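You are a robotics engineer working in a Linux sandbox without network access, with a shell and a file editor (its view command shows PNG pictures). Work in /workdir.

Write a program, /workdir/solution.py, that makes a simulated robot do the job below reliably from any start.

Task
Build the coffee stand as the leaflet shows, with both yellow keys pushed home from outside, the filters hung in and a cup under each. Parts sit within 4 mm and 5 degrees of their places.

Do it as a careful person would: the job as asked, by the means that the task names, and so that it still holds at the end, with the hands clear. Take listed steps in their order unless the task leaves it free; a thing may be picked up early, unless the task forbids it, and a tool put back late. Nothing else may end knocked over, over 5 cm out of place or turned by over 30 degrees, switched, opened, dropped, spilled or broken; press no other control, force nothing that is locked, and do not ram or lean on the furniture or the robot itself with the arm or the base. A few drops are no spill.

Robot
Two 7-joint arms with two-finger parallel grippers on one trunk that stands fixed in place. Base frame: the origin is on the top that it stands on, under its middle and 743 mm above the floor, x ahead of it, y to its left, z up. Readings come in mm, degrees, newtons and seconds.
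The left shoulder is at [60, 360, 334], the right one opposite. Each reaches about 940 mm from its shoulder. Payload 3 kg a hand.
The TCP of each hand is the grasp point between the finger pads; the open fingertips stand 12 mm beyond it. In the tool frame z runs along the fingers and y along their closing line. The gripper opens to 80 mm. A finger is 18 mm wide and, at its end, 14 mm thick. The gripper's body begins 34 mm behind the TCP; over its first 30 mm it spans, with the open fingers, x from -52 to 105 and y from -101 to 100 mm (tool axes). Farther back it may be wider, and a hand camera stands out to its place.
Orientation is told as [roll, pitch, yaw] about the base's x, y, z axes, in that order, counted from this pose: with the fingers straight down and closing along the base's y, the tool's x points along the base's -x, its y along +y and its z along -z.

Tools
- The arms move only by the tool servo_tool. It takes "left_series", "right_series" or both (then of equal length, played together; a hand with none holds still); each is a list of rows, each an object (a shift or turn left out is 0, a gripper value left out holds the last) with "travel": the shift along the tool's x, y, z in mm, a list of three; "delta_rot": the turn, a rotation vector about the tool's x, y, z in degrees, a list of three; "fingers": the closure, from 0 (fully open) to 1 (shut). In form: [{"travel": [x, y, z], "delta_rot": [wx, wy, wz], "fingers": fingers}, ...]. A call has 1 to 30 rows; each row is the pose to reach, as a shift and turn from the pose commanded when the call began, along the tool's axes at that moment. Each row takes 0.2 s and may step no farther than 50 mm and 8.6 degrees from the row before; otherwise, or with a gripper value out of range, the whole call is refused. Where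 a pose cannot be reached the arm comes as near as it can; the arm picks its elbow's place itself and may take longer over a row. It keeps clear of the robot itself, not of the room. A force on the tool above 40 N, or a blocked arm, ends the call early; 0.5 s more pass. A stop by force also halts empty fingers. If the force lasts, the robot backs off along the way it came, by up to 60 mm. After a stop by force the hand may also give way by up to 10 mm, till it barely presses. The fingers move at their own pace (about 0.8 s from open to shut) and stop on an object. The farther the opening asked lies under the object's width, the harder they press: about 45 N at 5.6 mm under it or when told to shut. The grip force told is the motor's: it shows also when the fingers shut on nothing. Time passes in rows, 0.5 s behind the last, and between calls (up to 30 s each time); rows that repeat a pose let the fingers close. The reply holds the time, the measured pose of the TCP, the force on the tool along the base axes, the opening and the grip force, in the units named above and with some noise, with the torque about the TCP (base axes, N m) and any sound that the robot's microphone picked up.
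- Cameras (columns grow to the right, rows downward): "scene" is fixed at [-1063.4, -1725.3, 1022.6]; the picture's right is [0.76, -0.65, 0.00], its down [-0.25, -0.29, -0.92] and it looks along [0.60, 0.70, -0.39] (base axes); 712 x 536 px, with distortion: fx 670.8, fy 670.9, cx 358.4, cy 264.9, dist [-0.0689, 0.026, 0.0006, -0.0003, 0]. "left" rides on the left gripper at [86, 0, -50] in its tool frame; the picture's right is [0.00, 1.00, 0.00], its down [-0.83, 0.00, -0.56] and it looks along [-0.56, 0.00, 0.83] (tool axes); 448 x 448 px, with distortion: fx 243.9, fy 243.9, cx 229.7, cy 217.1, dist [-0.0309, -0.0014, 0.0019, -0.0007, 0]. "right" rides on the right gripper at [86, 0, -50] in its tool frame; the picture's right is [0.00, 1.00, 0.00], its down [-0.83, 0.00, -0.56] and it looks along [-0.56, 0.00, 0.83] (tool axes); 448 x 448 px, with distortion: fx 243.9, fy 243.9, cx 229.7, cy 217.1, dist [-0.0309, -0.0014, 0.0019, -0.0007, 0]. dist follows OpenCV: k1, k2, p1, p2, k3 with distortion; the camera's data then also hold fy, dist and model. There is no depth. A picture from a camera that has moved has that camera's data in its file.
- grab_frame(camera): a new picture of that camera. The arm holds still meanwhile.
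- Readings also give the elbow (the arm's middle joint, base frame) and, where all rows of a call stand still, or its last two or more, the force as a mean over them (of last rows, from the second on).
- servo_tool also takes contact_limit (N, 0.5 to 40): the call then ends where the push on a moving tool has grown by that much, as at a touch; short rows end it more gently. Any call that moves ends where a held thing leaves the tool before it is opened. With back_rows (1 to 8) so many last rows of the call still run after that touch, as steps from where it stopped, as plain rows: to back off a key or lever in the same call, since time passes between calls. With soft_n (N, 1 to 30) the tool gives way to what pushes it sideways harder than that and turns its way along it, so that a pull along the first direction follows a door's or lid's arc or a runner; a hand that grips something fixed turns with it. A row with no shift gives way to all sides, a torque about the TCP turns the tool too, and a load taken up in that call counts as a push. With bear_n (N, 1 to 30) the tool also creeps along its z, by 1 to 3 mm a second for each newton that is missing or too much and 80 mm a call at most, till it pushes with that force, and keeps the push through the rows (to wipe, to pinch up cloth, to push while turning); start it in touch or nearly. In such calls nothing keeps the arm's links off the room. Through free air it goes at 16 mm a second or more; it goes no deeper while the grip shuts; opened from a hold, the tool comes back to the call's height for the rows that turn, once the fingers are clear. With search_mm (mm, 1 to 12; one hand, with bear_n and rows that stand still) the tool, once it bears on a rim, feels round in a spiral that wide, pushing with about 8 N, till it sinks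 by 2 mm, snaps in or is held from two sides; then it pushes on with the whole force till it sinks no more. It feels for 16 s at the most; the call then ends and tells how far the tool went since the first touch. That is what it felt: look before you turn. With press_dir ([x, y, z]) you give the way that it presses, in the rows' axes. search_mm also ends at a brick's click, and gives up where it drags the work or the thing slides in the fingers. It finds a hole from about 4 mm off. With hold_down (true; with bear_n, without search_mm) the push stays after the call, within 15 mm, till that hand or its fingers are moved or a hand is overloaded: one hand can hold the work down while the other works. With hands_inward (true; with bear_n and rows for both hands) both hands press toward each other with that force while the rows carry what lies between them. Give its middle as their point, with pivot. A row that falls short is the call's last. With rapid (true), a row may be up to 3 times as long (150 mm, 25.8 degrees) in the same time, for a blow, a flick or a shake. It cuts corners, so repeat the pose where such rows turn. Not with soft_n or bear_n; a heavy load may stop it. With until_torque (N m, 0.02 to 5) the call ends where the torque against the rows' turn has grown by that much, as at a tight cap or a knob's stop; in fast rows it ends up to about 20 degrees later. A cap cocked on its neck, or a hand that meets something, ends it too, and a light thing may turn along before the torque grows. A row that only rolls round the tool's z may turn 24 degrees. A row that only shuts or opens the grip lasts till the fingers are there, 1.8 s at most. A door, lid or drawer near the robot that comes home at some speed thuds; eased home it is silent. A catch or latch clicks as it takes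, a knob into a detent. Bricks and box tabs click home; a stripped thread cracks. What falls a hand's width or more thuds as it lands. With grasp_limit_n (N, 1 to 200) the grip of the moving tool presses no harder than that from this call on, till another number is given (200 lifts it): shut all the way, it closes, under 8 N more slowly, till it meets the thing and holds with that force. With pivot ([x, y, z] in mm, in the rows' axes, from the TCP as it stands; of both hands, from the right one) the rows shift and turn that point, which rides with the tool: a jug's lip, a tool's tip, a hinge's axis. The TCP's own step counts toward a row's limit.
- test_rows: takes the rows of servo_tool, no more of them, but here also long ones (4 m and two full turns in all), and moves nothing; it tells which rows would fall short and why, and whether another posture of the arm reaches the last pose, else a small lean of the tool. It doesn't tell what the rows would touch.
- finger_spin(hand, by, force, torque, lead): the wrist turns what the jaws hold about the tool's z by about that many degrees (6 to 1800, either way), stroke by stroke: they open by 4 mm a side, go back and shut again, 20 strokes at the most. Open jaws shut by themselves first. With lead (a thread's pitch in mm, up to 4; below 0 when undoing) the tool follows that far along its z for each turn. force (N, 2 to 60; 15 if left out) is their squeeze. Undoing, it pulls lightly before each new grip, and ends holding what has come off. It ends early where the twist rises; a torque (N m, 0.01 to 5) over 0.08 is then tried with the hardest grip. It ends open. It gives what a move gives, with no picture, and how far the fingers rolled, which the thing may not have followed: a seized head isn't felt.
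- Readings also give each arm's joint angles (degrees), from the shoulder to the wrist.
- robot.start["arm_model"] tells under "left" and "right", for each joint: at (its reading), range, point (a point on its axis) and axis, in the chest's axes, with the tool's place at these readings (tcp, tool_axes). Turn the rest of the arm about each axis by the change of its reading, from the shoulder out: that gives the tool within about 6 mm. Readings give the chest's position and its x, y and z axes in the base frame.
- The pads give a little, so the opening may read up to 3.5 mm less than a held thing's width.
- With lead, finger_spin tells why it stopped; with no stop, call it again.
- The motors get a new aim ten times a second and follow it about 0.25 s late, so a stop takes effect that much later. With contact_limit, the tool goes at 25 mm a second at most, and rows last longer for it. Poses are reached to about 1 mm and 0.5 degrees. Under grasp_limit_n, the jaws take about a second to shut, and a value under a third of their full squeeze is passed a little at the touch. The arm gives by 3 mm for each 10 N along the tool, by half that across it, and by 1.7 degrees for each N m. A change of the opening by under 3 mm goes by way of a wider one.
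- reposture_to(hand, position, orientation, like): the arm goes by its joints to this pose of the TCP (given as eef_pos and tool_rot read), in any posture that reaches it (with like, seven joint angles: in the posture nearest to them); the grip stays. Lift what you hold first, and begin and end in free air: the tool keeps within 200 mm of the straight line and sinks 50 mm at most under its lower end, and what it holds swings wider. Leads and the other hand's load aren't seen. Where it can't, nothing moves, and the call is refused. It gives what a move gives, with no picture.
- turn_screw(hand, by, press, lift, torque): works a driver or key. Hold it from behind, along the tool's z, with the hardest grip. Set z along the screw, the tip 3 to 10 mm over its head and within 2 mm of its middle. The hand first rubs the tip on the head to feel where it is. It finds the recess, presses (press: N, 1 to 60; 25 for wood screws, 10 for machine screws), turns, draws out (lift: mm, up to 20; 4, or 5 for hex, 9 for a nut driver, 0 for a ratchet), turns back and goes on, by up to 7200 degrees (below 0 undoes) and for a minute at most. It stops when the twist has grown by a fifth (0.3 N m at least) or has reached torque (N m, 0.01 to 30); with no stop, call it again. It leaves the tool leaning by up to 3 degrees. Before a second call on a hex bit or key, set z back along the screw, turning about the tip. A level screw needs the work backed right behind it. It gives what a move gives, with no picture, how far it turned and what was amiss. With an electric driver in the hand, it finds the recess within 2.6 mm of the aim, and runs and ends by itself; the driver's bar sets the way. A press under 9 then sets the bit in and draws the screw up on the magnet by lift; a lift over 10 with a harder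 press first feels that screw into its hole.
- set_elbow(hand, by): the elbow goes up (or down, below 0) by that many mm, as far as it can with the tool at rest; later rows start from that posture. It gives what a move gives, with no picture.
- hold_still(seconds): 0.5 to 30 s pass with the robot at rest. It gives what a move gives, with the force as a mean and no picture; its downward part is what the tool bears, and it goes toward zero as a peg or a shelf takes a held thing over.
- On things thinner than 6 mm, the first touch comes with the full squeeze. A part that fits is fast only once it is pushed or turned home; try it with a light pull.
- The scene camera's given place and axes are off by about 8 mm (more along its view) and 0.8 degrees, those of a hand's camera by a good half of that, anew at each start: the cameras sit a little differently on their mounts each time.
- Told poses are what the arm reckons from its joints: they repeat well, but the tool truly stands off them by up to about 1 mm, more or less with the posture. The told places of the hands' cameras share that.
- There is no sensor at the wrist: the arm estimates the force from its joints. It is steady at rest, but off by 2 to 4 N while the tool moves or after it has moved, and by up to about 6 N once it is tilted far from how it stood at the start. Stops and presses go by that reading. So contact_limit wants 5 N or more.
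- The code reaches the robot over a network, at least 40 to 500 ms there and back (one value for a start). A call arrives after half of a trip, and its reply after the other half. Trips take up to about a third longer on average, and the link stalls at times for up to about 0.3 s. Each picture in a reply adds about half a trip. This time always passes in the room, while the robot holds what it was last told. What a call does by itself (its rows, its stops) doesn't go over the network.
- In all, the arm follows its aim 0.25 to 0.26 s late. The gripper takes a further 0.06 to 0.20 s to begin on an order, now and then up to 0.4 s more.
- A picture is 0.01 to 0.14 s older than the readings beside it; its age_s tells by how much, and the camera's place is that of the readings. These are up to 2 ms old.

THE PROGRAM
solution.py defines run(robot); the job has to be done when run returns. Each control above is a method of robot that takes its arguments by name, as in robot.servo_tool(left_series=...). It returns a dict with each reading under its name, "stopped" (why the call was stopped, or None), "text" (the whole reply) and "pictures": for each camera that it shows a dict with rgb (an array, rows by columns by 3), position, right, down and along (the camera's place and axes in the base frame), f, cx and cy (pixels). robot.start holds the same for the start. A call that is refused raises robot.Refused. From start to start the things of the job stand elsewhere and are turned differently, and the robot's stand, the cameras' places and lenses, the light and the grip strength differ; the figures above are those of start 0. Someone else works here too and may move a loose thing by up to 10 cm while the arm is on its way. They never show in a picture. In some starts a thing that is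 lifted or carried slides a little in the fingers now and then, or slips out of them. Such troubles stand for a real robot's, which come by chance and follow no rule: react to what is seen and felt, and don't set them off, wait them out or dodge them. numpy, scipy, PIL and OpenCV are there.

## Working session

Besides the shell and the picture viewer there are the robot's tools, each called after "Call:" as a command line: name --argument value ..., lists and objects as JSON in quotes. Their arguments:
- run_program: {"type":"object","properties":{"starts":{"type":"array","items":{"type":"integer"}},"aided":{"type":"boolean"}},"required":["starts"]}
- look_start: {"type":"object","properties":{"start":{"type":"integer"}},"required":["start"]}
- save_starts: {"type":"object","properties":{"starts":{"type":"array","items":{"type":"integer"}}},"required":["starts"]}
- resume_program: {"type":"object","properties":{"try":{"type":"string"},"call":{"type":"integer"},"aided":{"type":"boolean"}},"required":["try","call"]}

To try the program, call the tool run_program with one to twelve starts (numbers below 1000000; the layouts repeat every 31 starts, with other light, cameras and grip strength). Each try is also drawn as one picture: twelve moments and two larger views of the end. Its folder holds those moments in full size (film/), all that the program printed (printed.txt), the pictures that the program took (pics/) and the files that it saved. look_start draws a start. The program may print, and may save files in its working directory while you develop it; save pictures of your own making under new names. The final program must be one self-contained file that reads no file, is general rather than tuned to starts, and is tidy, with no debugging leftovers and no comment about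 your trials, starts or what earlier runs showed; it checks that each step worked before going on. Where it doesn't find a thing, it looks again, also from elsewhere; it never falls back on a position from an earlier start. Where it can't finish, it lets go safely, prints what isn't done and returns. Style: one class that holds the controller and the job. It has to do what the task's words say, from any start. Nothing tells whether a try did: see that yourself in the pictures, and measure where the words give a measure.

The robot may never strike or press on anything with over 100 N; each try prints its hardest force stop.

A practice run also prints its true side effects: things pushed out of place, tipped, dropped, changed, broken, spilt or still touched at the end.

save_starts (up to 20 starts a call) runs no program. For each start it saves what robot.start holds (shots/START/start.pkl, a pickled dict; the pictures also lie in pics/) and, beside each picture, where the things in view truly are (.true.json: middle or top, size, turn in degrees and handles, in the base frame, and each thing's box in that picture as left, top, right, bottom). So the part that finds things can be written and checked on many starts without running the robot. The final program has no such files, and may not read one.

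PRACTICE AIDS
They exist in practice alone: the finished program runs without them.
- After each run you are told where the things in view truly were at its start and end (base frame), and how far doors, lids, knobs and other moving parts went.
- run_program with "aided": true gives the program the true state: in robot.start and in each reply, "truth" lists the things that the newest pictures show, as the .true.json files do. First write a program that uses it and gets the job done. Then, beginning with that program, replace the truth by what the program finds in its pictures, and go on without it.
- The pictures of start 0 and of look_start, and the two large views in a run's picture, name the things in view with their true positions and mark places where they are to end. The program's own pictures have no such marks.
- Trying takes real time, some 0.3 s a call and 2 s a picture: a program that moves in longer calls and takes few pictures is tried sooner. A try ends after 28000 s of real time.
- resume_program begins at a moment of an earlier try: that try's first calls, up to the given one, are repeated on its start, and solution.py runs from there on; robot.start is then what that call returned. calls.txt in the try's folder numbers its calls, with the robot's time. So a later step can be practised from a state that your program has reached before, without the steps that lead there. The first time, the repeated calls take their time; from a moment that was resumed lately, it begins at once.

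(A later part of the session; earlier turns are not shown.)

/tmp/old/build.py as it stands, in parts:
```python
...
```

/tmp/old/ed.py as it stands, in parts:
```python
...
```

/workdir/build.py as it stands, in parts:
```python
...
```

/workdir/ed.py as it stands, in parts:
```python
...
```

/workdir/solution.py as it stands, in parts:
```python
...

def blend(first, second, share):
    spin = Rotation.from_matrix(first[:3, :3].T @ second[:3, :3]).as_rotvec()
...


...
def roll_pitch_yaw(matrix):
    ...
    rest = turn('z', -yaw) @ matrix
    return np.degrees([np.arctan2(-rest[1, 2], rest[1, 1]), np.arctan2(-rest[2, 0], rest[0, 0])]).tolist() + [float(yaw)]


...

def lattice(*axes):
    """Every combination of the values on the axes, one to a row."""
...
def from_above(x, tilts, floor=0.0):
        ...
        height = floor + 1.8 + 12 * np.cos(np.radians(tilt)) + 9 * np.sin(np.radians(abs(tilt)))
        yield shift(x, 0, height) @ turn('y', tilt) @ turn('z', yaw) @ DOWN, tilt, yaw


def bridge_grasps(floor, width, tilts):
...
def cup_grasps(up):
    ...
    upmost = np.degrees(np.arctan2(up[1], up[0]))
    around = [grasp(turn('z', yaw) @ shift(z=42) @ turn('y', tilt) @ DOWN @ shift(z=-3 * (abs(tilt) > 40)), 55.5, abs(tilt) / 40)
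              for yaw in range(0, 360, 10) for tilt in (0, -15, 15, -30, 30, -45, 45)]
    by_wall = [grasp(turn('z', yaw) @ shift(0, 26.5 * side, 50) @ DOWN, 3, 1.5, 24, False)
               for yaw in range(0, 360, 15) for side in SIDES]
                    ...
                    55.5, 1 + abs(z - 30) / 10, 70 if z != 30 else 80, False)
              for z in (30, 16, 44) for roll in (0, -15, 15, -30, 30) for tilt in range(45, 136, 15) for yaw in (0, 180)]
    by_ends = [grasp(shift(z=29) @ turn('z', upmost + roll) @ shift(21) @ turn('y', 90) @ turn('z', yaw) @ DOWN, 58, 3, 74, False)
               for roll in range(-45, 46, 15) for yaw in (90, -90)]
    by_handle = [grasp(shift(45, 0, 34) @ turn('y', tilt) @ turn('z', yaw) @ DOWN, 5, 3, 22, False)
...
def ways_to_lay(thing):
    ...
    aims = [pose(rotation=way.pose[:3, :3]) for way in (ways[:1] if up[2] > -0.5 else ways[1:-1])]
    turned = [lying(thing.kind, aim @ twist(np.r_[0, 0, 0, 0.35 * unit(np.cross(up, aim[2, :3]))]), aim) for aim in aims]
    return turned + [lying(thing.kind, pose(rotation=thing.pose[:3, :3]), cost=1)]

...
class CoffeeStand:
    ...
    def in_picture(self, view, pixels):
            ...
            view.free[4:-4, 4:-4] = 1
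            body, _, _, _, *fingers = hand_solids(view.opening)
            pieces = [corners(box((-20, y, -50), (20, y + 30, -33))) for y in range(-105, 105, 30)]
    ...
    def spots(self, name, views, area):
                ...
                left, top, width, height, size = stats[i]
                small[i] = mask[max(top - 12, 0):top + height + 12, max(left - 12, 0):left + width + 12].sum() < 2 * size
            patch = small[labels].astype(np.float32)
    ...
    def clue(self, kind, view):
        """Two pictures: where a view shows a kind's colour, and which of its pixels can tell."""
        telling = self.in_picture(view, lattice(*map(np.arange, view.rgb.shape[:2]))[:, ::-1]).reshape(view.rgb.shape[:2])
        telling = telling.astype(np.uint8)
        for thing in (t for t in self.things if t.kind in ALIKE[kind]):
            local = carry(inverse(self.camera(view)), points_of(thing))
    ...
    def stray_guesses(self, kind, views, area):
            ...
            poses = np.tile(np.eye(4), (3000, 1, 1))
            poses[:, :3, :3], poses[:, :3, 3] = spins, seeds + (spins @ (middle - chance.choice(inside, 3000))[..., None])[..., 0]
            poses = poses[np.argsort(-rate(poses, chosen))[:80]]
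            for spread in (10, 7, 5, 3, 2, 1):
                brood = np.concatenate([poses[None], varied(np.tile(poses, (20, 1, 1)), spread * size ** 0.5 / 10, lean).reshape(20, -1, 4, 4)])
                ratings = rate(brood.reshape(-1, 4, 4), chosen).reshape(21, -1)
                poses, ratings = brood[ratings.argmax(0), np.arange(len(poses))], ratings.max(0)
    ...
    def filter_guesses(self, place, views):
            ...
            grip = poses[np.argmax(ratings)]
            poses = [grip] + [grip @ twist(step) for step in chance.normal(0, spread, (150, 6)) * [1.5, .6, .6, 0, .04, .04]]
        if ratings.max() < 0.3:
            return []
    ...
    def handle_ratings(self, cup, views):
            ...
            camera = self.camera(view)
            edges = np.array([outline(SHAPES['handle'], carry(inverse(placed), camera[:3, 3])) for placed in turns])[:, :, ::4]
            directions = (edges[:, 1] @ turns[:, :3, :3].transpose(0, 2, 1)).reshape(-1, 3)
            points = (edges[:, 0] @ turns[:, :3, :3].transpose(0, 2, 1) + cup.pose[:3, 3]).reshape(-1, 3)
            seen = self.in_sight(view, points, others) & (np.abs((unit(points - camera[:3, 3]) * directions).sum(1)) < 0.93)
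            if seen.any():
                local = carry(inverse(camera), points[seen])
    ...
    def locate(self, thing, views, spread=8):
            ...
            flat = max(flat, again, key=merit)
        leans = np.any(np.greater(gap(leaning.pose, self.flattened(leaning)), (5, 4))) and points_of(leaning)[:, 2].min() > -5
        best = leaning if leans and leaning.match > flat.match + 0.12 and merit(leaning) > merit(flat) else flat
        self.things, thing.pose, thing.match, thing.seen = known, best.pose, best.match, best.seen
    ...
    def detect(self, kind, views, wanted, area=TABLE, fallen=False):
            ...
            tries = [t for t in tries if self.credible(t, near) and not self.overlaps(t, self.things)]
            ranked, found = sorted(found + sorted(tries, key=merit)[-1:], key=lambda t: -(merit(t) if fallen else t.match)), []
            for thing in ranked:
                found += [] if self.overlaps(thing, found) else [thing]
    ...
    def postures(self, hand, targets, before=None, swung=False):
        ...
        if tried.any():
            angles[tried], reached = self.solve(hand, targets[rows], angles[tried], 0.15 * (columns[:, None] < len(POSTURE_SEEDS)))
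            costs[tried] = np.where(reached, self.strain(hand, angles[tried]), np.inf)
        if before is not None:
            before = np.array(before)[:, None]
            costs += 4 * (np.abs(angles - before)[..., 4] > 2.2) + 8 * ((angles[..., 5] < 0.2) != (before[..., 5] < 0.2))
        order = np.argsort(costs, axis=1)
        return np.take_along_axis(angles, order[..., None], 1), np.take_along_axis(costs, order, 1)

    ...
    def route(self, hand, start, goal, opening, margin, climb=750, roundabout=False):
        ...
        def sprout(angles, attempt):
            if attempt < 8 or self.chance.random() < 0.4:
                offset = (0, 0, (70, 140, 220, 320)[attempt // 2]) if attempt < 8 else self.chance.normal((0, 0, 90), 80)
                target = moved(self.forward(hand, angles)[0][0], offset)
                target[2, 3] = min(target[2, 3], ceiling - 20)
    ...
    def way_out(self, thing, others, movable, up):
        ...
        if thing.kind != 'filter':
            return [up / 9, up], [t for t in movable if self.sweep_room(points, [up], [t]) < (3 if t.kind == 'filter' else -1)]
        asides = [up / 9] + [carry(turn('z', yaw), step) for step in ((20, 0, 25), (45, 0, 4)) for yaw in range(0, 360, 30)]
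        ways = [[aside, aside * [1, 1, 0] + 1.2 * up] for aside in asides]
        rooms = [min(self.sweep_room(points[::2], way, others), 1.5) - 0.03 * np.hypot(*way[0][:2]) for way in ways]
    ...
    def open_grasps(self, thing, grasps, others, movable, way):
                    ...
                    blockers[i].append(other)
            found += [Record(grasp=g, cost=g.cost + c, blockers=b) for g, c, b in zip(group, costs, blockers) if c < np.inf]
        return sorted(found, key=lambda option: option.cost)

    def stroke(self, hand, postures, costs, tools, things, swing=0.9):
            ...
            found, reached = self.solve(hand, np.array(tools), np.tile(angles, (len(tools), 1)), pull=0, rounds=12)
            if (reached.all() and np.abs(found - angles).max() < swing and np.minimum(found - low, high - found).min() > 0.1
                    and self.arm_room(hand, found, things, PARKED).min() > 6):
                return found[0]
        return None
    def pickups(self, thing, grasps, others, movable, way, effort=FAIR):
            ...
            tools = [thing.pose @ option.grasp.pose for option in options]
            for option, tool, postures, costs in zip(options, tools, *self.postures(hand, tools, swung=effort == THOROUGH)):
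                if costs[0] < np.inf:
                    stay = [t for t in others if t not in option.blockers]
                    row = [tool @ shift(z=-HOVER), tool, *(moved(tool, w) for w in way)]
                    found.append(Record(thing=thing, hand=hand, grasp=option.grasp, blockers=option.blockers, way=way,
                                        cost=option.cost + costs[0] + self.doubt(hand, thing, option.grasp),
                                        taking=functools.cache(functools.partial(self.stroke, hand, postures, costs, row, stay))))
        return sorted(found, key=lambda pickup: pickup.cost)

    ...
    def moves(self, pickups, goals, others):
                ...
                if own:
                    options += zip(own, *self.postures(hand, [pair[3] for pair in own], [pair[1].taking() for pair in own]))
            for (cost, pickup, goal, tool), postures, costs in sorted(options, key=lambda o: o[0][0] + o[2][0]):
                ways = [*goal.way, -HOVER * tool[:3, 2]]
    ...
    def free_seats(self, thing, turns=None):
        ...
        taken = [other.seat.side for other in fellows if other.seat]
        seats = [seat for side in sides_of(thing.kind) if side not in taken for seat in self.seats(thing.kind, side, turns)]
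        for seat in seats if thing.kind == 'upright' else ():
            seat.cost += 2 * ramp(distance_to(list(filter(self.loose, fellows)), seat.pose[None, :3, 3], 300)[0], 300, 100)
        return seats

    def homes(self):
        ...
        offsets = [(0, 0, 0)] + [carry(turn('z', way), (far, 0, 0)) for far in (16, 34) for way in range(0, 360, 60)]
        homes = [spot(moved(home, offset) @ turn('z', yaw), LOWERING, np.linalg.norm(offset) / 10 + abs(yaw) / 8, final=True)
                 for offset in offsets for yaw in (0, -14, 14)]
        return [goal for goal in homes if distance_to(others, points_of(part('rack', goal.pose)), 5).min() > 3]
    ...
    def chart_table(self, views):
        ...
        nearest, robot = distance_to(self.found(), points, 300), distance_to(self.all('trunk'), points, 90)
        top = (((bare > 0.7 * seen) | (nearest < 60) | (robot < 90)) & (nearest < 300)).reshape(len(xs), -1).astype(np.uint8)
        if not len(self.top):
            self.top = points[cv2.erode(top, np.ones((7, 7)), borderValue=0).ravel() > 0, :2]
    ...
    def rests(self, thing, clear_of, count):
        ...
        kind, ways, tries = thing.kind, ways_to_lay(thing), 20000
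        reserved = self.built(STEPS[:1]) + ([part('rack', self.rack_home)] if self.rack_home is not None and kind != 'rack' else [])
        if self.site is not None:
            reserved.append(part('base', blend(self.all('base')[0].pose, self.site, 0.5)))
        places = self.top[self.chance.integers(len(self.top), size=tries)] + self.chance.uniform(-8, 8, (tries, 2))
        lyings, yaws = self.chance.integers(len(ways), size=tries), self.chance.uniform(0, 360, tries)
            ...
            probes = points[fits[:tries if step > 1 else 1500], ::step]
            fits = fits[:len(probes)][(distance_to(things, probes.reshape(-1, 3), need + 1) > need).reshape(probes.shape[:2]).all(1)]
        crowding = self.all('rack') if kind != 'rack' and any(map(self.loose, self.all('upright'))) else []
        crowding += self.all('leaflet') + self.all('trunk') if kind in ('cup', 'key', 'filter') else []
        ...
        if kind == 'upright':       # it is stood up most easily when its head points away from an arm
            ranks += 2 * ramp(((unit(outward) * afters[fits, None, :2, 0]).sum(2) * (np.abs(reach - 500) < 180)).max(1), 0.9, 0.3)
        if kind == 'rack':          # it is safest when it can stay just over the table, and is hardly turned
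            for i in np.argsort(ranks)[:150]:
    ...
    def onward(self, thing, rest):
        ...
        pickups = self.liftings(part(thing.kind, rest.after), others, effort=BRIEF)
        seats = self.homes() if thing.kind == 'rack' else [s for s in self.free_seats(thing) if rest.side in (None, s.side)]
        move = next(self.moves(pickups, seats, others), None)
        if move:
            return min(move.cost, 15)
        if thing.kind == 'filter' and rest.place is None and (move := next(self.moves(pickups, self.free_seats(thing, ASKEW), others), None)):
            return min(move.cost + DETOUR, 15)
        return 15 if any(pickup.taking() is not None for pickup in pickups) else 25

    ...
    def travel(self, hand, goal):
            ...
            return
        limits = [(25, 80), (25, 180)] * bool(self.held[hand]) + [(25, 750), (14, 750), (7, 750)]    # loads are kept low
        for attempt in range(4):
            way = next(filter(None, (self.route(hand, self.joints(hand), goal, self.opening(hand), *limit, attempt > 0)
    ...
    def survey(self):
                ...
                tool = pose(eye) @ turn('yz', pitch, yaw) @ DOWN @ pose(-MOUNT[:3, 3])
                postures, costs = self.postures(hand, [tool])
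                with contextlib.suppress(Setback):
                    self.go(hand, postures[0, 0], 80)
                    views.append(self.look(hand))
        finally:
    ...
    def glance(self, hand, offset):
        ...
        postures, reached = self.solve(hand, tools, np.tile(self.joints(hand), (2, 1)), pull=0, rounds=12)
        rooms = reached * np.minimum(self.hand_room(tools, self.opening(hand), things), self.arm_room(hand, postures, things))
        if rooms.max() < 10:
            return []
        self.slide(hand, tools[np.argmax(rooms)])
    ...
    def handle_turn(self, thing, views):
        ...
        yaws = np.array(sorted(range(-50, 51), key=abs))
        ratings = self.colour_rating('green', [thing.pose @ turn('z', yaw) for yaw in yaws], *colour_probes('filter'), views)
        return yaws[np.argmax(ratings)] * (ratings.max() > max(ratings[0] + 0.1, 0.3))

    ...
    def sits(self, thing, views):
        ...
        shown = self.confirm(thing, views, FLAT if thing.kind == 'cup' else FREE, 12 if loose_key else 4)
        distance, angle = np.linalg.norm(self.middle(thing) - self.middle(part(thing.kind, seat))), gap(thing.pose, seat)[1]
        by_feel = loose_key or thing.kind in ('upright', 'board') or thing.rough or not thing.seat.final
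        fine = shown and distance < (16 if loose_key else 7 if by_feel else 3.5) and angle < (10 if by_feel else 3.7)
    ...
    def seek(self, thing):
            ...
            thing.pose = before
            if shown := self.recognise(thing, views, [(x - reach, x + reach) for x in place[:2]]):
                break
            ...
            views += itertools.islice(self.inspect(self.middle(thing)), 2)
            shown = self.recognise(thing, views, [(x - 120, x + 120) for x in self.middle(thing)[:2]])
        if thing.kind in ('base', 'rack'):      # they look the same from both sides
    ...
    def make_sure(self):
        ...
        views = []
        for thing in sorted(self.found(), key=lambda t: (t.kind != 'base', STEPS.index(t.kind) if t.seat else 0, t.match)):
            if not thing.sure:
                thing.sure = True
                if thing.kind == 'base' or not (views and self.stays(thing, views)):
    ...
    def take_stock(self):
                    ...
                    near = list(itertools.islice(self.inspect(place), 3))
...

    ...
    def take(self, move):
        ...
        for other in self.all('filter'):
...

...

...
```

```bash
cd /workdir && cp solution.py /tmp/sol_before_wrap.py && cat > wrap1.py <<'E'
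from ed import *
def r(f,a,b): rep(f,a,b)
r('00_head',"""    return np.degrees([np.arctan2(-rest[1, 2], rest[1, 1]), np.arctan2(-rest[2, 0], rest[0, 0])]).tolist() + [float(yaw)]""",
"""    roll, pitch = np.degrees([np.arctan2(-rest[1, 2], rest[1, 1]), np.arctan2(-rest[2, 0], rest[0, 0])])
    return [float(roll), float(pitch), float(yaw)]""")
r('15_grasps',"""@ shift(z=-3 * (abs(tilt) > 40)), 55.5, abs(tilt) / 40)
""","""@ shift(z=-3 * (abs(tilt) > 40)),
                    55.5, abs(tilt) / 40)
""")
r('15_grasps',"""for roll in (0, -15, 15, -30, 30) for tilt in range(45, 136, 15) for yaw in (0, 180)]""",
"""for roll in (0, -15, 15, -30, 30)
              for tilt in range(45, 136, 15) for yaw in (0, 180)]""")
r('15_grasps',"""@ turn('z', yaw) @ DOWN, 58, 3, 74, False)
""","""@ turn('z', yaw) @ DOWN,
                     58, 3, 74, False)
""")
r('20_class',"""aim[2, :3]))]), aim) for aim in aims]""","""aim[2, :3]))]), aim)
              for aim in aims]""")
r('30_fit',"body, _, _, _, *fingers = hand_solids(view.opening)","fingers = hand_solids(view.opening)[4:]")
r('40_find',"""                small[i] = mask[max(top - 12, 0):top + height + 12, max(left - 12, 0):left + width + 12].sum() < 2 * size""",
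"""                around = mask[max(top - 12, 0):top + height + 12, max(left - 12, 0):left + width + 12]
                small[i] = around.sum() < 2 * size""")
r('40_find',"""        telling = self.in_picture(view, lattice(*map(np.arange, view.rgb.shape[:2]))[:, ::-1]).reshape(view.rgb.shape[:2])
        telling = telling.astype(np.uint8)
""","""        size = view.rgb.shape[:2]
        telling = self.in_picture(view, lattice(*map(np.arange, size))[:, ::-1]).reshape(size).astype(np.uint8)
""")
r('40_find',"""            poses[:, :3, :3], poses[:, :3, 3] = spins, seeds + (spins @ (middle - chance.choice(inside, 3000))[..., None])[..., 0]
""","""            poses[:, :3, :3] = spins
            poses[:, :3, 3] = seeds + (spins @ (middle - chance.choice(inside, 3000))[..., None])[..., 0]
""")
r('40_find',"""                brood = np.concatenate([poses[None], varied(np.tile(poses, (20, 1, 1)), spread * size ** 0.5 / 10, lean).reshape(20, -1, 4, 4)])
""","""                young = varied(np.tile(poses, (20, 1, 1)), spread * size ** 0.5 / 10, lean)
                brood = np.concatenate([poses[None], young.reshape(20, -1, 4, 4)])
""")
r('40_find',"""            poses = [grip] + [grip @ twist(step) for step in chance.normal(0, spread, (150, 6)) * [1.5, .6, .6, 0, .04, .04]]
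""","""            steps = chance.normal(0, spread, (150, 6)) * [1.5, 0.6, 0.6, 0, 0.04, 0.04]
            poses = [grip] + [grip @ twist(step) for step in steps]
""")
r('40_find',"""carry(inverse(placed), camera[:3, 3])) for placed in turns])[:, :, ::4]""","""carry(inverse(placed), camera[:3, 3]))
                              for placed in turns])[:, :, ::4]""")
r('40_find',"""            seen = self.in_sight(view, points, others) & (np.abs((unit(points - camera[:3, 3]) * directions).sum(1)) < 0.93)
""","""            crosswise = np.abs((unit(points - camera[:3, 3]) * directions).sum(1)) < 0.93
            seen = self.in_sight(view, points, others) & crosswise
""")
r('40_find',"""        leans = np.any(np.greater(gap(leaning.pose, self.flattened(leaning)), (5, 4))) and points_of(leaning)[:, 2].min() > -5
""","""        leans = apart(leaning.pose, self.flattened(leaning), 5, 4) and points_of(leaning)[:, 2].min() > -5
""")
r('40_find',"""            ranked, found = sorted(found + sorted(tries, key=merit)[-1:], key=lambda t: -(merit(t) if fallen else t.match)), []
""","""            ranked = sorted(found + sorted(tries, key=merit)[-1:], key=lambda t: -(merit(t) if fallen else t.match))
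            found = []
""")
r('50_arm',"""            angles[tried], reached = self.solve(hand, targets[rows], angles[tried], 0.15 * (columns[:, None] < len(POSTURE_SEEDS)))
""","""            pull = 0.15 * (columns[:, None] < len(POSTURE_SEEDS))
            angles[tried], reached = self.solve(hand, targets[rows], angles[tried], pull)
""")
r('50_arm',"""            costs += 4 * (np.abs(angles - before)[..., 4] > 2.2) + 8 * ((angles[..., 5] < 0.2) != (before[..., 5] < 0.2))
""","""            costs += 4 * (np.abs(angles - before)[..., 4] > 2.2)
            costs += 8 * ((angles[..., 5] < 0.2) != (before[..., 5] < 0.2))
""")
r('50_arm',"""                offset = (0, 0, (70, 140, 220, 320)[attempt // 2]) if attempt < 8 else self.chance.normal((0, 0, 90), 80)
""","""                offset = (70, 140, 220, 320)[attempt // 2] * UP if attempt < 8 else self.chance.normal(90 * UP, 80)
""")
r('60_plan',"""            return [up / 9, up], [t for t in movable if self.sweep_room(points, [up], [t]) < (3 if t.kind == 'filter' else -1)]
        asides = [up / 9] + [carry(turn('z', yaw), step) for step in ((20, 0, 25), (45, 0, 4)) for yaw in range(0, 360, 30)]
""","""            burdens = [t for t in movable if self.sweep_room(points, [up], [t]) < (3 if t.kind == 'filter' else -1)]
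            return [up / 9, up], burdens
        asides = [up / 9] + [carry(turn('z', yaw), step)
                             for step in ((20, 0, 25), (45, 0, 4)) for yaw in range(0, 360, 30)]
""")
r('60_plan',"""blockers=b) for g, c, b in zip(group, costs, blockers) if c < np.inf]""","""blockers=b)
                      for g, c, b in zip(group, costs, blockers) if c < np.inf]""")
r('60_plan',"""            if (reached.all() and np.abs(found - angles).max() < swing and np.minimum(found - low, high - found).min() > 0.1
""","""            if (reached.all() and np.abs(found - angles).max() < swing
                    and np.minimum(found - low, high - found).min() > 0.1
""")
r('60_plan',"""            for option, tool, postures, costs in zip(options, tools, *self.postures(hand, tools, swung=effort == THOROUGH)):
""","""            reachings = self.postures(hand, tools, swung=effort == THOROUGH)
            for option, tool, postures, costs in zip(options, tools, *reachings):
""")
r('60_plan',"""                    found.append(Record(thing=thing, hand=hand, grasp=option.grasp, blockers=option.blockers, way=way,
                                        cost=option.cost + costs[0] + self.doubt(hand, thing, option.grasp),
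                                        taking=functools.cache(functools.partial(self.stroke, hand, postures, costs, row, stay))))
""","""                    taking = functools.cache(functools.partial(self.stroke, hand, postures, costs, row, stay))
                    cost = option.cost + costs[0] + self.doubt(hand, thing, option.grasp)
                    found.append(Record(thing=thing, hand=hand, grasp=option.grasp, blockers=option.blockers, way=way,
                                        cost=cost, taking=taking))
""")
r('60_plan',"""                    options += zip(own, *self.postures(hand, [pair[3] for pair in own], [pair[1].taking() for pair in own]))
""","""                    before = [pair[1].taking() for pair in own]
                    options += zip(own, *self.postures(hand, [pair[3] for pair in own], before))
""")
r('60_plan',"""if side not in taken for seat in self.seats(thing.kind, side, turns)]""","""if side not in taken
                 for seat in self.seats(thing.kind, side, turns)]""")
r('60_plan',"""            seat.cost += 2 * ramp(distance_to(list(filter(self.loose, fellows)), seat.pose[None, :3, 3], 300)[0], 300, 100)
""","""            nearest = distance_to(list(filter(self.loose, fellows)), seat.pose[None, :3, 3], 300)[0]
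            seat.cost += 2 * ramp(nearest, 300, 100)
""")
r('60_plan',"""LOWERING, np.linalg.norm(offset) / 10 + abs(yaw) / 8, final=True)
                 for offset in offsets""","""LOWERING, np.linalg.norm(offset) / 10 + abs(yaw) / 8,
                      final=True) for offset in offsets""")
r('60_plan',"""        top = (((bare > 0.7 * seen) | (nearest < 60) | (robot < 90)) & (nearest < 300)).reshape(len(xs), -1).astype(np.uint8)
""","""        top = ((bare > 0.7 * seen) | (nearest < 60) | (robot < 90)) & (nearest < 300)
        top = top.reshape(len(xs), -1).astype(np.uint8)
""")
r('60_plan',"""        reserved = self.built(STEPS[:1]) + ([part('rack', self.rack_home)] if self.rack_home is not None and kind != 'rack' else [])
""","""        reserved = self.built(STEPS[:1])
        if self.rack_home is not None and kind != 'rack':
            reserved.append(part('rack', self.rack_home))
""")
r('60_plan',"""            fits = fits[:len(probes)][(distance_to(things, probes.reshape(-1, 3), need + 1) > need).reshape(probes.shape[:2]).all(1)]
""","""            free = distance_to(things, probes.reshape(-1, 3), need + 1) > need
            fits = fits[:len(probes)][free.reshape(probes.shape[:2]).all(1)]
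""")
r('60_plan',"""            ranks += 2 * ramp(((unit(outward) * afters[fits, None, :2, 0]).sum(2) * (np.abs(reach - 500) < 180)).max(1), 0.9, 0.3)
""","""            away = (unit(outward) * afters[fits, None, :2, 0]).sum(2) * (np.abs(reach - 500) < 180)
            ranks += 2 * ramp(away.max(1), 0.9, 0.3)
""")
r('60_plan',"""        seats = self.homes() if thing.kind == 'rack' else [s for s in self.free_seats(thing) if rest.side in (None, s.side)]
        move = next(self.moves(pickups, seats, others), None)
        if move:
            return min(move.cost, 15)
        if thing.kind == 'filter' and rest.place is None and (move := next(self.moves(pickups, self.free_seats(thing, ASKEW), others), None)):
            return min(move.cost + DETOUR, 15)
""","""        seats = self.homes() if thing.kind == 'rack' else self.free_seats(thing)
        if move := next(self.moves(pickups, [seat for seat in seats if rest.side in (None, seat.side)], others), None):
            return min(move.cost, 15)
        if thing.kind == 'filter' and rest.place is None:
            if move := next(self.moves(pickups, self.free_seats(thing, ASKEW), others), None):
                return min(move.cost + DETOUR, 15)
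""")
r('70_move',"""        limits = [(25, 80), (25, 180)] * bool(self.held[hand]) + [(25, 750), (14, 750), (7, 750)]    # loads are kept low
""","""        limits = [(25, 80), (25, 180)] * bool(self.held[hand]) + [(25, 750), (14, 750), (7, 750)]   # loads are kept low
""")
r('80_look',"""                postures, costs = self.postures(hand, [tool])
                with contextlib.suppress(Setback):
                    self.go(hand, postures[0, 0], 80)
""","""                with contextlib.suppress(Setback):
                    self.go(hand, self.postures(hand, [tool])[0][0, 0], 80)
""")
r('80_look',"""        rooms = reached * np.minimum(self.hand_room(tools, self.opening(hand), things), self.arm_room(hand, postures, things))
""","""        rooms = reached * np.minimum(self.hand_room(tools, self.opening(hand), things),
                                     self.arm_room(hand, postures, things))
""")
r('80_look',"""        ratings = self.colour_rating('green', [thing.pose @ turn('z', yaw) for yaw in yaws], *colour_probes('filter'), views)
""","""        poses = [thing.pose @ turn('z', yaw) for yaw in yaws]
        ratings = self.colour_rating('green', poses, *colour_probes('filter'), views)
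""")
r('80_look',"""        distance, angle = np.linalg.norm(self.middle(thing) - self.middle(part(thing.kind, seat))), gap(thing.pose, seat)[1]
""","""        distance = np.linalg.norm(self.middle(thing) - self.middle(part(thing.kind, seat)))
        angle = gap(thing.pose, seat)[1]
""")
r('80_look',"""        for thing in sorted(self.found(), key=lambda t: (t.kind != 'base', STEPS.index(t.kind) if t.seat else 0, t.match)):
""","""        for thing in sorted(self.found(),
                            key=lambda t: (t.kind != 'base', STEPS.index(t.kind) if t.seat else 0, t.match)):
""")
r('80_look',"""self.missing(kind), [(x - 190, x + 190) for x in place[:2]], True)""","""self.missing(kind), square(place, 190), True)""")
r('80_look',"""[(x - reach, x + reach) for x in place[:2]]""","square(place, reach)")
r('80_look',"""[(x - 120, x + 120) for x in self.middle(thing)[:2]]""","square(self.middle(thing), 120)")
r('00_head','''def lattice(*axes):''','''def square(middle, reach):
    """The spans of x and y around a point."""
    return [(x - reach, x + reach) for x in middle[:2]]


def lattice(*axes):''')
r('00_head','''def blend(first''','''def apart(first, second, distance, angle):
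    """Whether two poses differ by more than a distance or an angle."""
    return bool(np.any(np.greater(gap(first, second), (distance, angle))))


def blend(first''')
r('85_hands',"""            other.sure &= other is not thing and distance_to([thing], points_of(other), 3).min() > 2.5 or bool(other.seat)
""","""            touched = other is thing or distance_to([thing], points_of(other), 3).min() <= 2.5
            other.sure &= bool(other.seat) or not touched
""")
r('85_hands',"""        if thing.kind != 'filter' and thing.seen > 30 and (thing.match < looks.held or gap(thing.pose, expected)[1] > 8):
""","""        doubtful = thing.match < looks.held or gap(thing.pose, expected)[1] > 8
        if doubtful and thing.kind != 'filter' and thing.seen > 30:
""")
r('85_hands',"""            if self.held[hand] and self.short_of(hand, moved(placed, near), unit(near)) > 2:
                self.slide(hand, moved(self.tool(hand), self.short_of(hand, moved(placed, near), unit(near)) * unit(near)), 30)
""","""            if self.held[hand] and (depth := self.short_of(hand, moved(placed, near), unit(near))) > 2:
                self.slide(hand, moved(self.tool(hand), depth * unit(near)), 30)
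""")
r('85_hands',"""plain(thing) and np.all(np.less(gap(thing.pose, goal.after), (12, 10)))""","""plain(thing) and not apart(thing.pose, goal.after, 12, 10)""")
r('85_hands',"""        return next(self.moves([pickup], goals, self.besides(move.thing)), None) or self.move_aside(move.thing, [pickup])
""","""        straight = next(self.moves([pickup], goals, self.besides(move.thing)), None)
        return straight or self.move_aside(move.thing, [pickup])
""")
r('85_hands',"""        rooms = self.room(self.spread([pose(o) for o in offsets], load), others, 60, -99) + self.hand_room(tools, 80, others, -99)
""","""        rooms = (self.room(self.spread([pose(offset) for offset in offsets], load), others, 60, -99)
                 + self.hand_room(tools, 80, others, -99))
""")
r('90_job',"""        pickups = self.pickups(base, GRASPS['base'](UP), others, list(filter(self.loose, others)), [(self.site - base.pose)[:3, 3]])
""","""        way = [(self.site - base.pose)[:3, 3]]
        pickups = self.pickups(base, GRASPS['base'](UP), others, list(filter(self.loose, others)), way)
""")
r('90_job',"""        done = [t.kind for t in self.found() if t.seat and t.seat.final and not t.rough and (t.pinches or t.kind != 'key')]
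        left = [f'{LOOKS[kind].count - done.count(kind)} x {kind}' for kind in STEPS[1:] if done.count(kind) < LOOKS[kind].count]
""","""        done = [t.kind for t in self.found()
                if t.seat and t.seat.final and not t.rough and (t.pinches or t.kind != 'key')]
        left = [f'{short} x {kind}' for kind in STEPS[1:] if (short := LOOKS[kind].count - done.count(kind)) > 0]
""")
E
python3 wrap1.py; grep -n "np.greater\|np.less\|\bapart\b\|\bsquare\b" src/*.py
```

```text
src/00_head.py:58:def apart(first, second, distance, angle):
src/00_head.py:60:    return bool(np.any(np.greater(gap(first, second), (distance, angle))))
src/00_head.py:88:def square(middle, reach):
src/10_shapes.py:204:    """Points about `step` apart on a shape's surface."""
src/30_fit.py:24:        square = x * x + y * y
src/30_fit.py:25:        scale = 1 + square * (k1 + square * (k2 + square * k3))
src/30_fit.py:26:        bent = np.c_[x * scale + 2 * p1 * x * y + p2 * (square + 2 * x * x),
src/30_fit.py:27:                     y * scale + 2 * p2 * x * y + p1 * (square + 2 * y * y)]
src/30_fit.py:79:        """A thing's edge points and directions, in its own frame, a few pixels apart in a view."""
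src/30_fit.py:83:        apart = 5 if thing.kind in ('base', 'board', 'rack', 'leaflet') else 3
src/30_fit.py:84:        keep = np.diff(np.cumsum(spacing) // apart, prepend=0) > 0
src/40_find.py:60:        best, apart = scores.max(0), max(10, int(min(body.high[:2] - middle[:2]) / cell))
src/40_find.py:67:            best[max(i - apart, 0):i + apart + 1, max(j - apart, 0):j + apart + 1] = 0
src/40_find.py:199:            if len(guesses) < count and all(np.any(np.greater(gap(poses[i], other), (20, 15))) for other in guesses):
src/40_find.py:246:        """How well the views show a cup's handle at each turn of the cup, two degrees apart."""
src/40_find.py:316:        leans = apart(leaning.pose, self.flattened(leaning), 5, 4) and points_of(leaning)[:, 2].min() > -5
src/50_arm.py:121:            apart = np.linalg.norm(first[:, :, None, :3] - second[:, None, :, :3], axis=3)
src/50_arm.py:122:            return (apart - first[:, :, None, 3] - second[:, None, :, 3]).min((1, 2))
src/50_arm.py:136:            apart = np.linalg.norm(load[:, ::7, None, :3] - upper[:, None, :, :3], axis=3) - upper[:, None, :, 3]
src/50_arm.py:137:            rooms += [self.room(load, things), apart.min((1, 2))]
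src/60_plan.py:341:        square = np.clip(-heading(base.pose) % 180 - 90, -24, 24)
src/60_plan.py:343:        for x, y, spin in lattice(np.arange(-120, 260, 12), np.arange(-180, 260, 12), (0, square / 2, square)):
src/60_plan.py:346:            cramp = 12 * ramp(reach.min(), 305, 250) + 6 * ramp(reach.max(), 780, 900) + abs(square - spin) / 20
src/70_move.py:52:        if stopped or np.any(np.greater(gap(self.tool(hand), target), (5, 3))):
src/80_look.py:133:            if seat and np.any(np.greater(gap(thing.pose, self.stand() @ seat.place), (3.5, 3.7))):
src/80_look.py:144:            if shown := self.recognise(thing, views, square(place, reach)):
src/80_look.py:148:            shown = self.recognise(thing, views, square(self.middle(thing), 120))
src/80_look.py:196:                    self.things += self.detect(kind, near, self.missing(kind), square(place, 190), True)
src/85_hands.py:34:        if not thing.sure or np.any(np.greater(gap(planned @ chosen.pose, tool), (7, 7))):
src/85_hands.py:91:        if np.any(np.greater(gap(inverse(move.thing.in_hand), move.grasp.pose), (14, 14))):
src/85_hands.py:206:            thing.sure = self.confirm(thing, views) and plain(thing) and not apart(thing.pose, goal.after, 12, 10)
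src/90_job.py:39:                near = [seat for seat in self.free_seats(thing) if np.all(np.less(gap(thing.pose, seat.pose), (7, 10)))]
src/90_job.py:53:        return any(np.any(np.greater(gap(rack.pose, self.rack_home), (42, 22)))
```

```bash
cd /workdir && python3 - <<'E'
from ed import *
rep('00_head','def apart(','def differ(')
rep('00_head','def square(','def area_around(')
rep('40_find','leans = apart(','leans = differ(')
rep('85_hands','not apart(thing.pose','not differ(thing.pose')
rep('80_look','square(place, reach)','area_around(place, reach)')
rep('80_look','square(self.middle(thing), 120)','area_around(self.middle(thing), 120)')
rep('80_look','square(place, 190)','area_around(place, 190)')
rep('40_find','all(np.any(np.greater(gap(poses[i], other), (20, 15))) for','all(differ(poses[i], other, 20, 15) for')
rep('70_move','np.any(np.greater(gap(self.tool(hand), target), (5, 3)))','differ(self.tool(hand), target, 5, 3)')
rep('80_look','np.any(np.greater(gap(thing.pose, self.stand() @ seat.place), (3.5, 3.7)))','differ(thing.pose, self.stand() @ seat.place, 3.5, 3.7)')
rep('85_hands','np.any(np.greater(gap(planned @ chosen.pose, tool), (7, 7)))','differ(planned @ chosen.pose, tool, 7, 7)')
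rep('85_hands','np.any(np.greater(gap(inverse(move.thing.in_hand), move.grasp.pose), (14, 14)))','differ(inverse(move.thing.in_hand), move.grasp.pose, 14, 14)')
rep('90_job','np.all(np.less(gap(thing.pose, seat.pose), (7, 10)))','not differ(thing.pose, seat.pose, 7, 10)')
rep('90_job','''        return any(np.any(np.greater(gap(rack.pose, self.rack_home), (42, 22)))
                   for rack in self.all('rack') if self.rack_home is not None)''','''        return self.rack_home is not None and any(differ(t.pose, self.rack_home, 42, 22) for t in self.all('rack'))''')
E
grep -n "\bdiffer\b\|area_around" src/*.py | grep -v "differ(\|area_around("; python3 build.py final; awk 'length>120 {print NR": "length": "$0}' solution.py; grep -n "DEV\|note(\|chatty\|checkpoint\|ncall" solution.py; cat pr.sh dry.py | head -60
```

```text
src/00_head.py:59:    """Whether two poses differ by more than a distance or an angle."""
src/40_find.py:196:        """Those of the poses whose edges fit the views best, and that differ from each other."""
# bash pr.sh script n1 n2 ... : two processes
export OMP_NUM_THREADS=1 OPENBLAS_NUM_THREADS=1; s=$1; shift; a=(); b=(); i=0; for x in "$@"; do if (( i++ % 2 )); then b+=($x); else a+=($x); fi; done
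(python3 $s ${a[@]} > v/o1.txt 2>&1 & sleep 2; python3 $s ${b[@]} > v/o2.txt 2>&1; wait); cat v/o1.txt v/o2.txt | sort -n -s
from dev import *
import plan2d,warnings
warnings.simplefilter('ignore')
class Dry(CoffeeStand):
    def setq(s,h,q):
        T=s.forward(h,q)[0][0]; s.state=dict(s.state); s.state[h+'_joint angles']=np.degrees(q); s.state[h+'_eef_pos']=T[:3,3]
        s.state[h+'_tool_rot']=Rotation.from_matrix((T@DOWN)[:3,:3]).as_euler('xyz',degrees=True)
    def dump(s,tag,*x):
        pickle.dump(({k:v for k,v in vars(s).items() if k not in('robot','ims')},x),open(f'v/st_{s.no}_{tag}.pkl','wb'))
    def travel(s,h,q):
        if np.abs(s.joints(h)-q).max()<0.03: return
        w=(s.held[h] and (s.route(h,s.joints(h),q,s.opening(h),25,80) or s.o.append('^') or s.route(h,s.joints(h),q,s.opening(h),25,180) or s.o.append('^^'))) or s.route(h,s.joints(h),q,s.opening(h),25) or s.o.append("~") or s.route(h,s.joints(h),q,s.opening(h),10)
        if w is None: s.o.append('!!NOROUTE%d'%s.n); s.dump('route%d'%s.n,h,q)
        s.setq(h,q)
    def review(s): return True
    def make_sure(s): pass
    def set_fingers(s,h,o,**k): s.state=dict(s.state); s.state[h+'_opening']=o
    def sl(s,h,T): s.setq(h,s.solve(h,T[None],s.joints(h)[None],pull=0,rounds=15)[0][0])
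    def perform(s,m):
        h=m.hand; t=m.thing
        s.dump('m%d'%s.n,t,m.goal and m.goal.pose)
        if len(sys.argv)==2: s.ims.append(plan2d.draw(s.things,'%d %s'%(s.n,t.kind),.36))
        if m.goal is None:
            s.go(h,m.taking(),m.grasp.opening); t.pinches+=1; s.o.append('p'+h[0]); return
        s.go(h,m.taking(),m.grasp.opening); T=t.pose@m.grasp.pose; s.sl(h,T); s.held[h]=t; t.in_hand=inverse(m.grasp.pose); s.set_fingers(h,m.grasp.width)
        if t.kind=='rack': s.o.append('skim' if s.may_skim(m) else 'FLY')
        s.sl(h,moved(T,m.way[-1]))
        if t.kind=='base': s.site=None
        else: s.go(h,m.setting)
        s.held[h]=None; s.set_fingers(h,m.grasp.opening)
        if t.kind=='rack' and s.rack_home is None: s.rack_home=t.pose
        a=T; b=m.goal.pose@m.grasp.pose
        s.o.append('%s%s%s%.0f/%.0f'%(t.kind[0].upper() if m.goal.final else t.kind[:2], '^' if m.goal.place is not None and not m.goal.final else ':',h[0],np.degrees(np.arccos(min(1,-a[2,2]))),np.degrees(np.arccos(min(1,-b[2,2])))))
        t.pose=m.goal.after; t.seat=m.goal if m.goal.place is not None else None; t.shifts+=t.seat is None
        s.sl(h,b@shift(z=-HOVER)); s.n+=1
def restore(f):
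    d,x=pickle.load(open(f,'rb')); job=Dry.__new__(Dry); vars(job).update(d); return job,x
def dry(n):
    job,V,T=mk(n); job.__class__=Dry; job.o=[]; job.ims=[]; job.n=0; job.no=n; t0=time.time()
    job.things,job.mount,job.table_tint,job.top=pickle.load(open(f'sv/full{n}.pkl','rb')); job.things=[part(t.kind,t.pose) for t in job.things]
    job.all('beyond')[0].pose=job.all('leaflet')[0].pose
    for h in HANDS: job.setq(h,PARKED)
    ims=[plan2d.draw(job.things,str(n),.45)]; fails=0
    while job.n<30:
        try:
            if not job.advance(): break
        except Setback as e:
            job.o.append('!!'+str(e).replace('no way to put a ','').replace(' in its place','')[:12]); job.dump('stuck'); fails+=1
            if fails>1: break
    if not all(k.pinches==2 for k in job.all('key')): job.o.append('!!pinch')
    r=job.all('rack')[0]
    if job.rack_home is not None and gap(r.pose,job.rack_home)[0]>40: job.o.append('!!RACK')
    ims.append(plan2d.draw(job.things,str(n),.45))
    if job.ims: mont(job.ims[:16],'v/m.png',4)
    cv2.imwrite(f'v/dry{n}.png',np.hstack(ims))
    print(n,'%ds'%(time.time()-t0),job.n,job.stand()[:2,3].round(),*job.o,flush=True)
if __name__=='__main__':
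```

```bash
cd /workdir && python3 build.py dev && bash pr.sh dry.py 3 8 && python3 t62.py upright | tail -3 && python3 build.py final
```

```text
3 87s 17 [317.   4.] bo:r0/0 ke:r0/0 ba:l0/0 fi:r21/20 up:r34/34 U:r24/66 U:l34/56 C:l30/30 C:r30/30 B:l0/0 K:r0/0 ^ ke:l0/0 K:l0/0 pl pr fi^r40/73 F:r32/32 fi^r41/66 F:r7/7 pl pr
8 83s 19 [275. 130.] bo:l12/12 cu:r0/0 ke:r0/0 ba:l12/12 fi:r21/27 U:l34/56 U:r34/56 ^ C:r0/0 C:r30/30 B:l24/24 K:r0/0 FLY ra:l50/50 K:r15/15 pr pr fi^r41/79 F:l45/45 fi:r55/56 fi^r41/66 F:l21/21 skim R:r50/50 pr pr
upright 022 80 190 before 26 after 1 moved [73. 24.] tilt 66 mine 66 m 0.91 first 0.77 324 S 
upright 022 80 234 before 8 after 1 moved [7. 1.] tilt 1 mine 1 m 0.94 first 0.64 188 S 
upright 111
```

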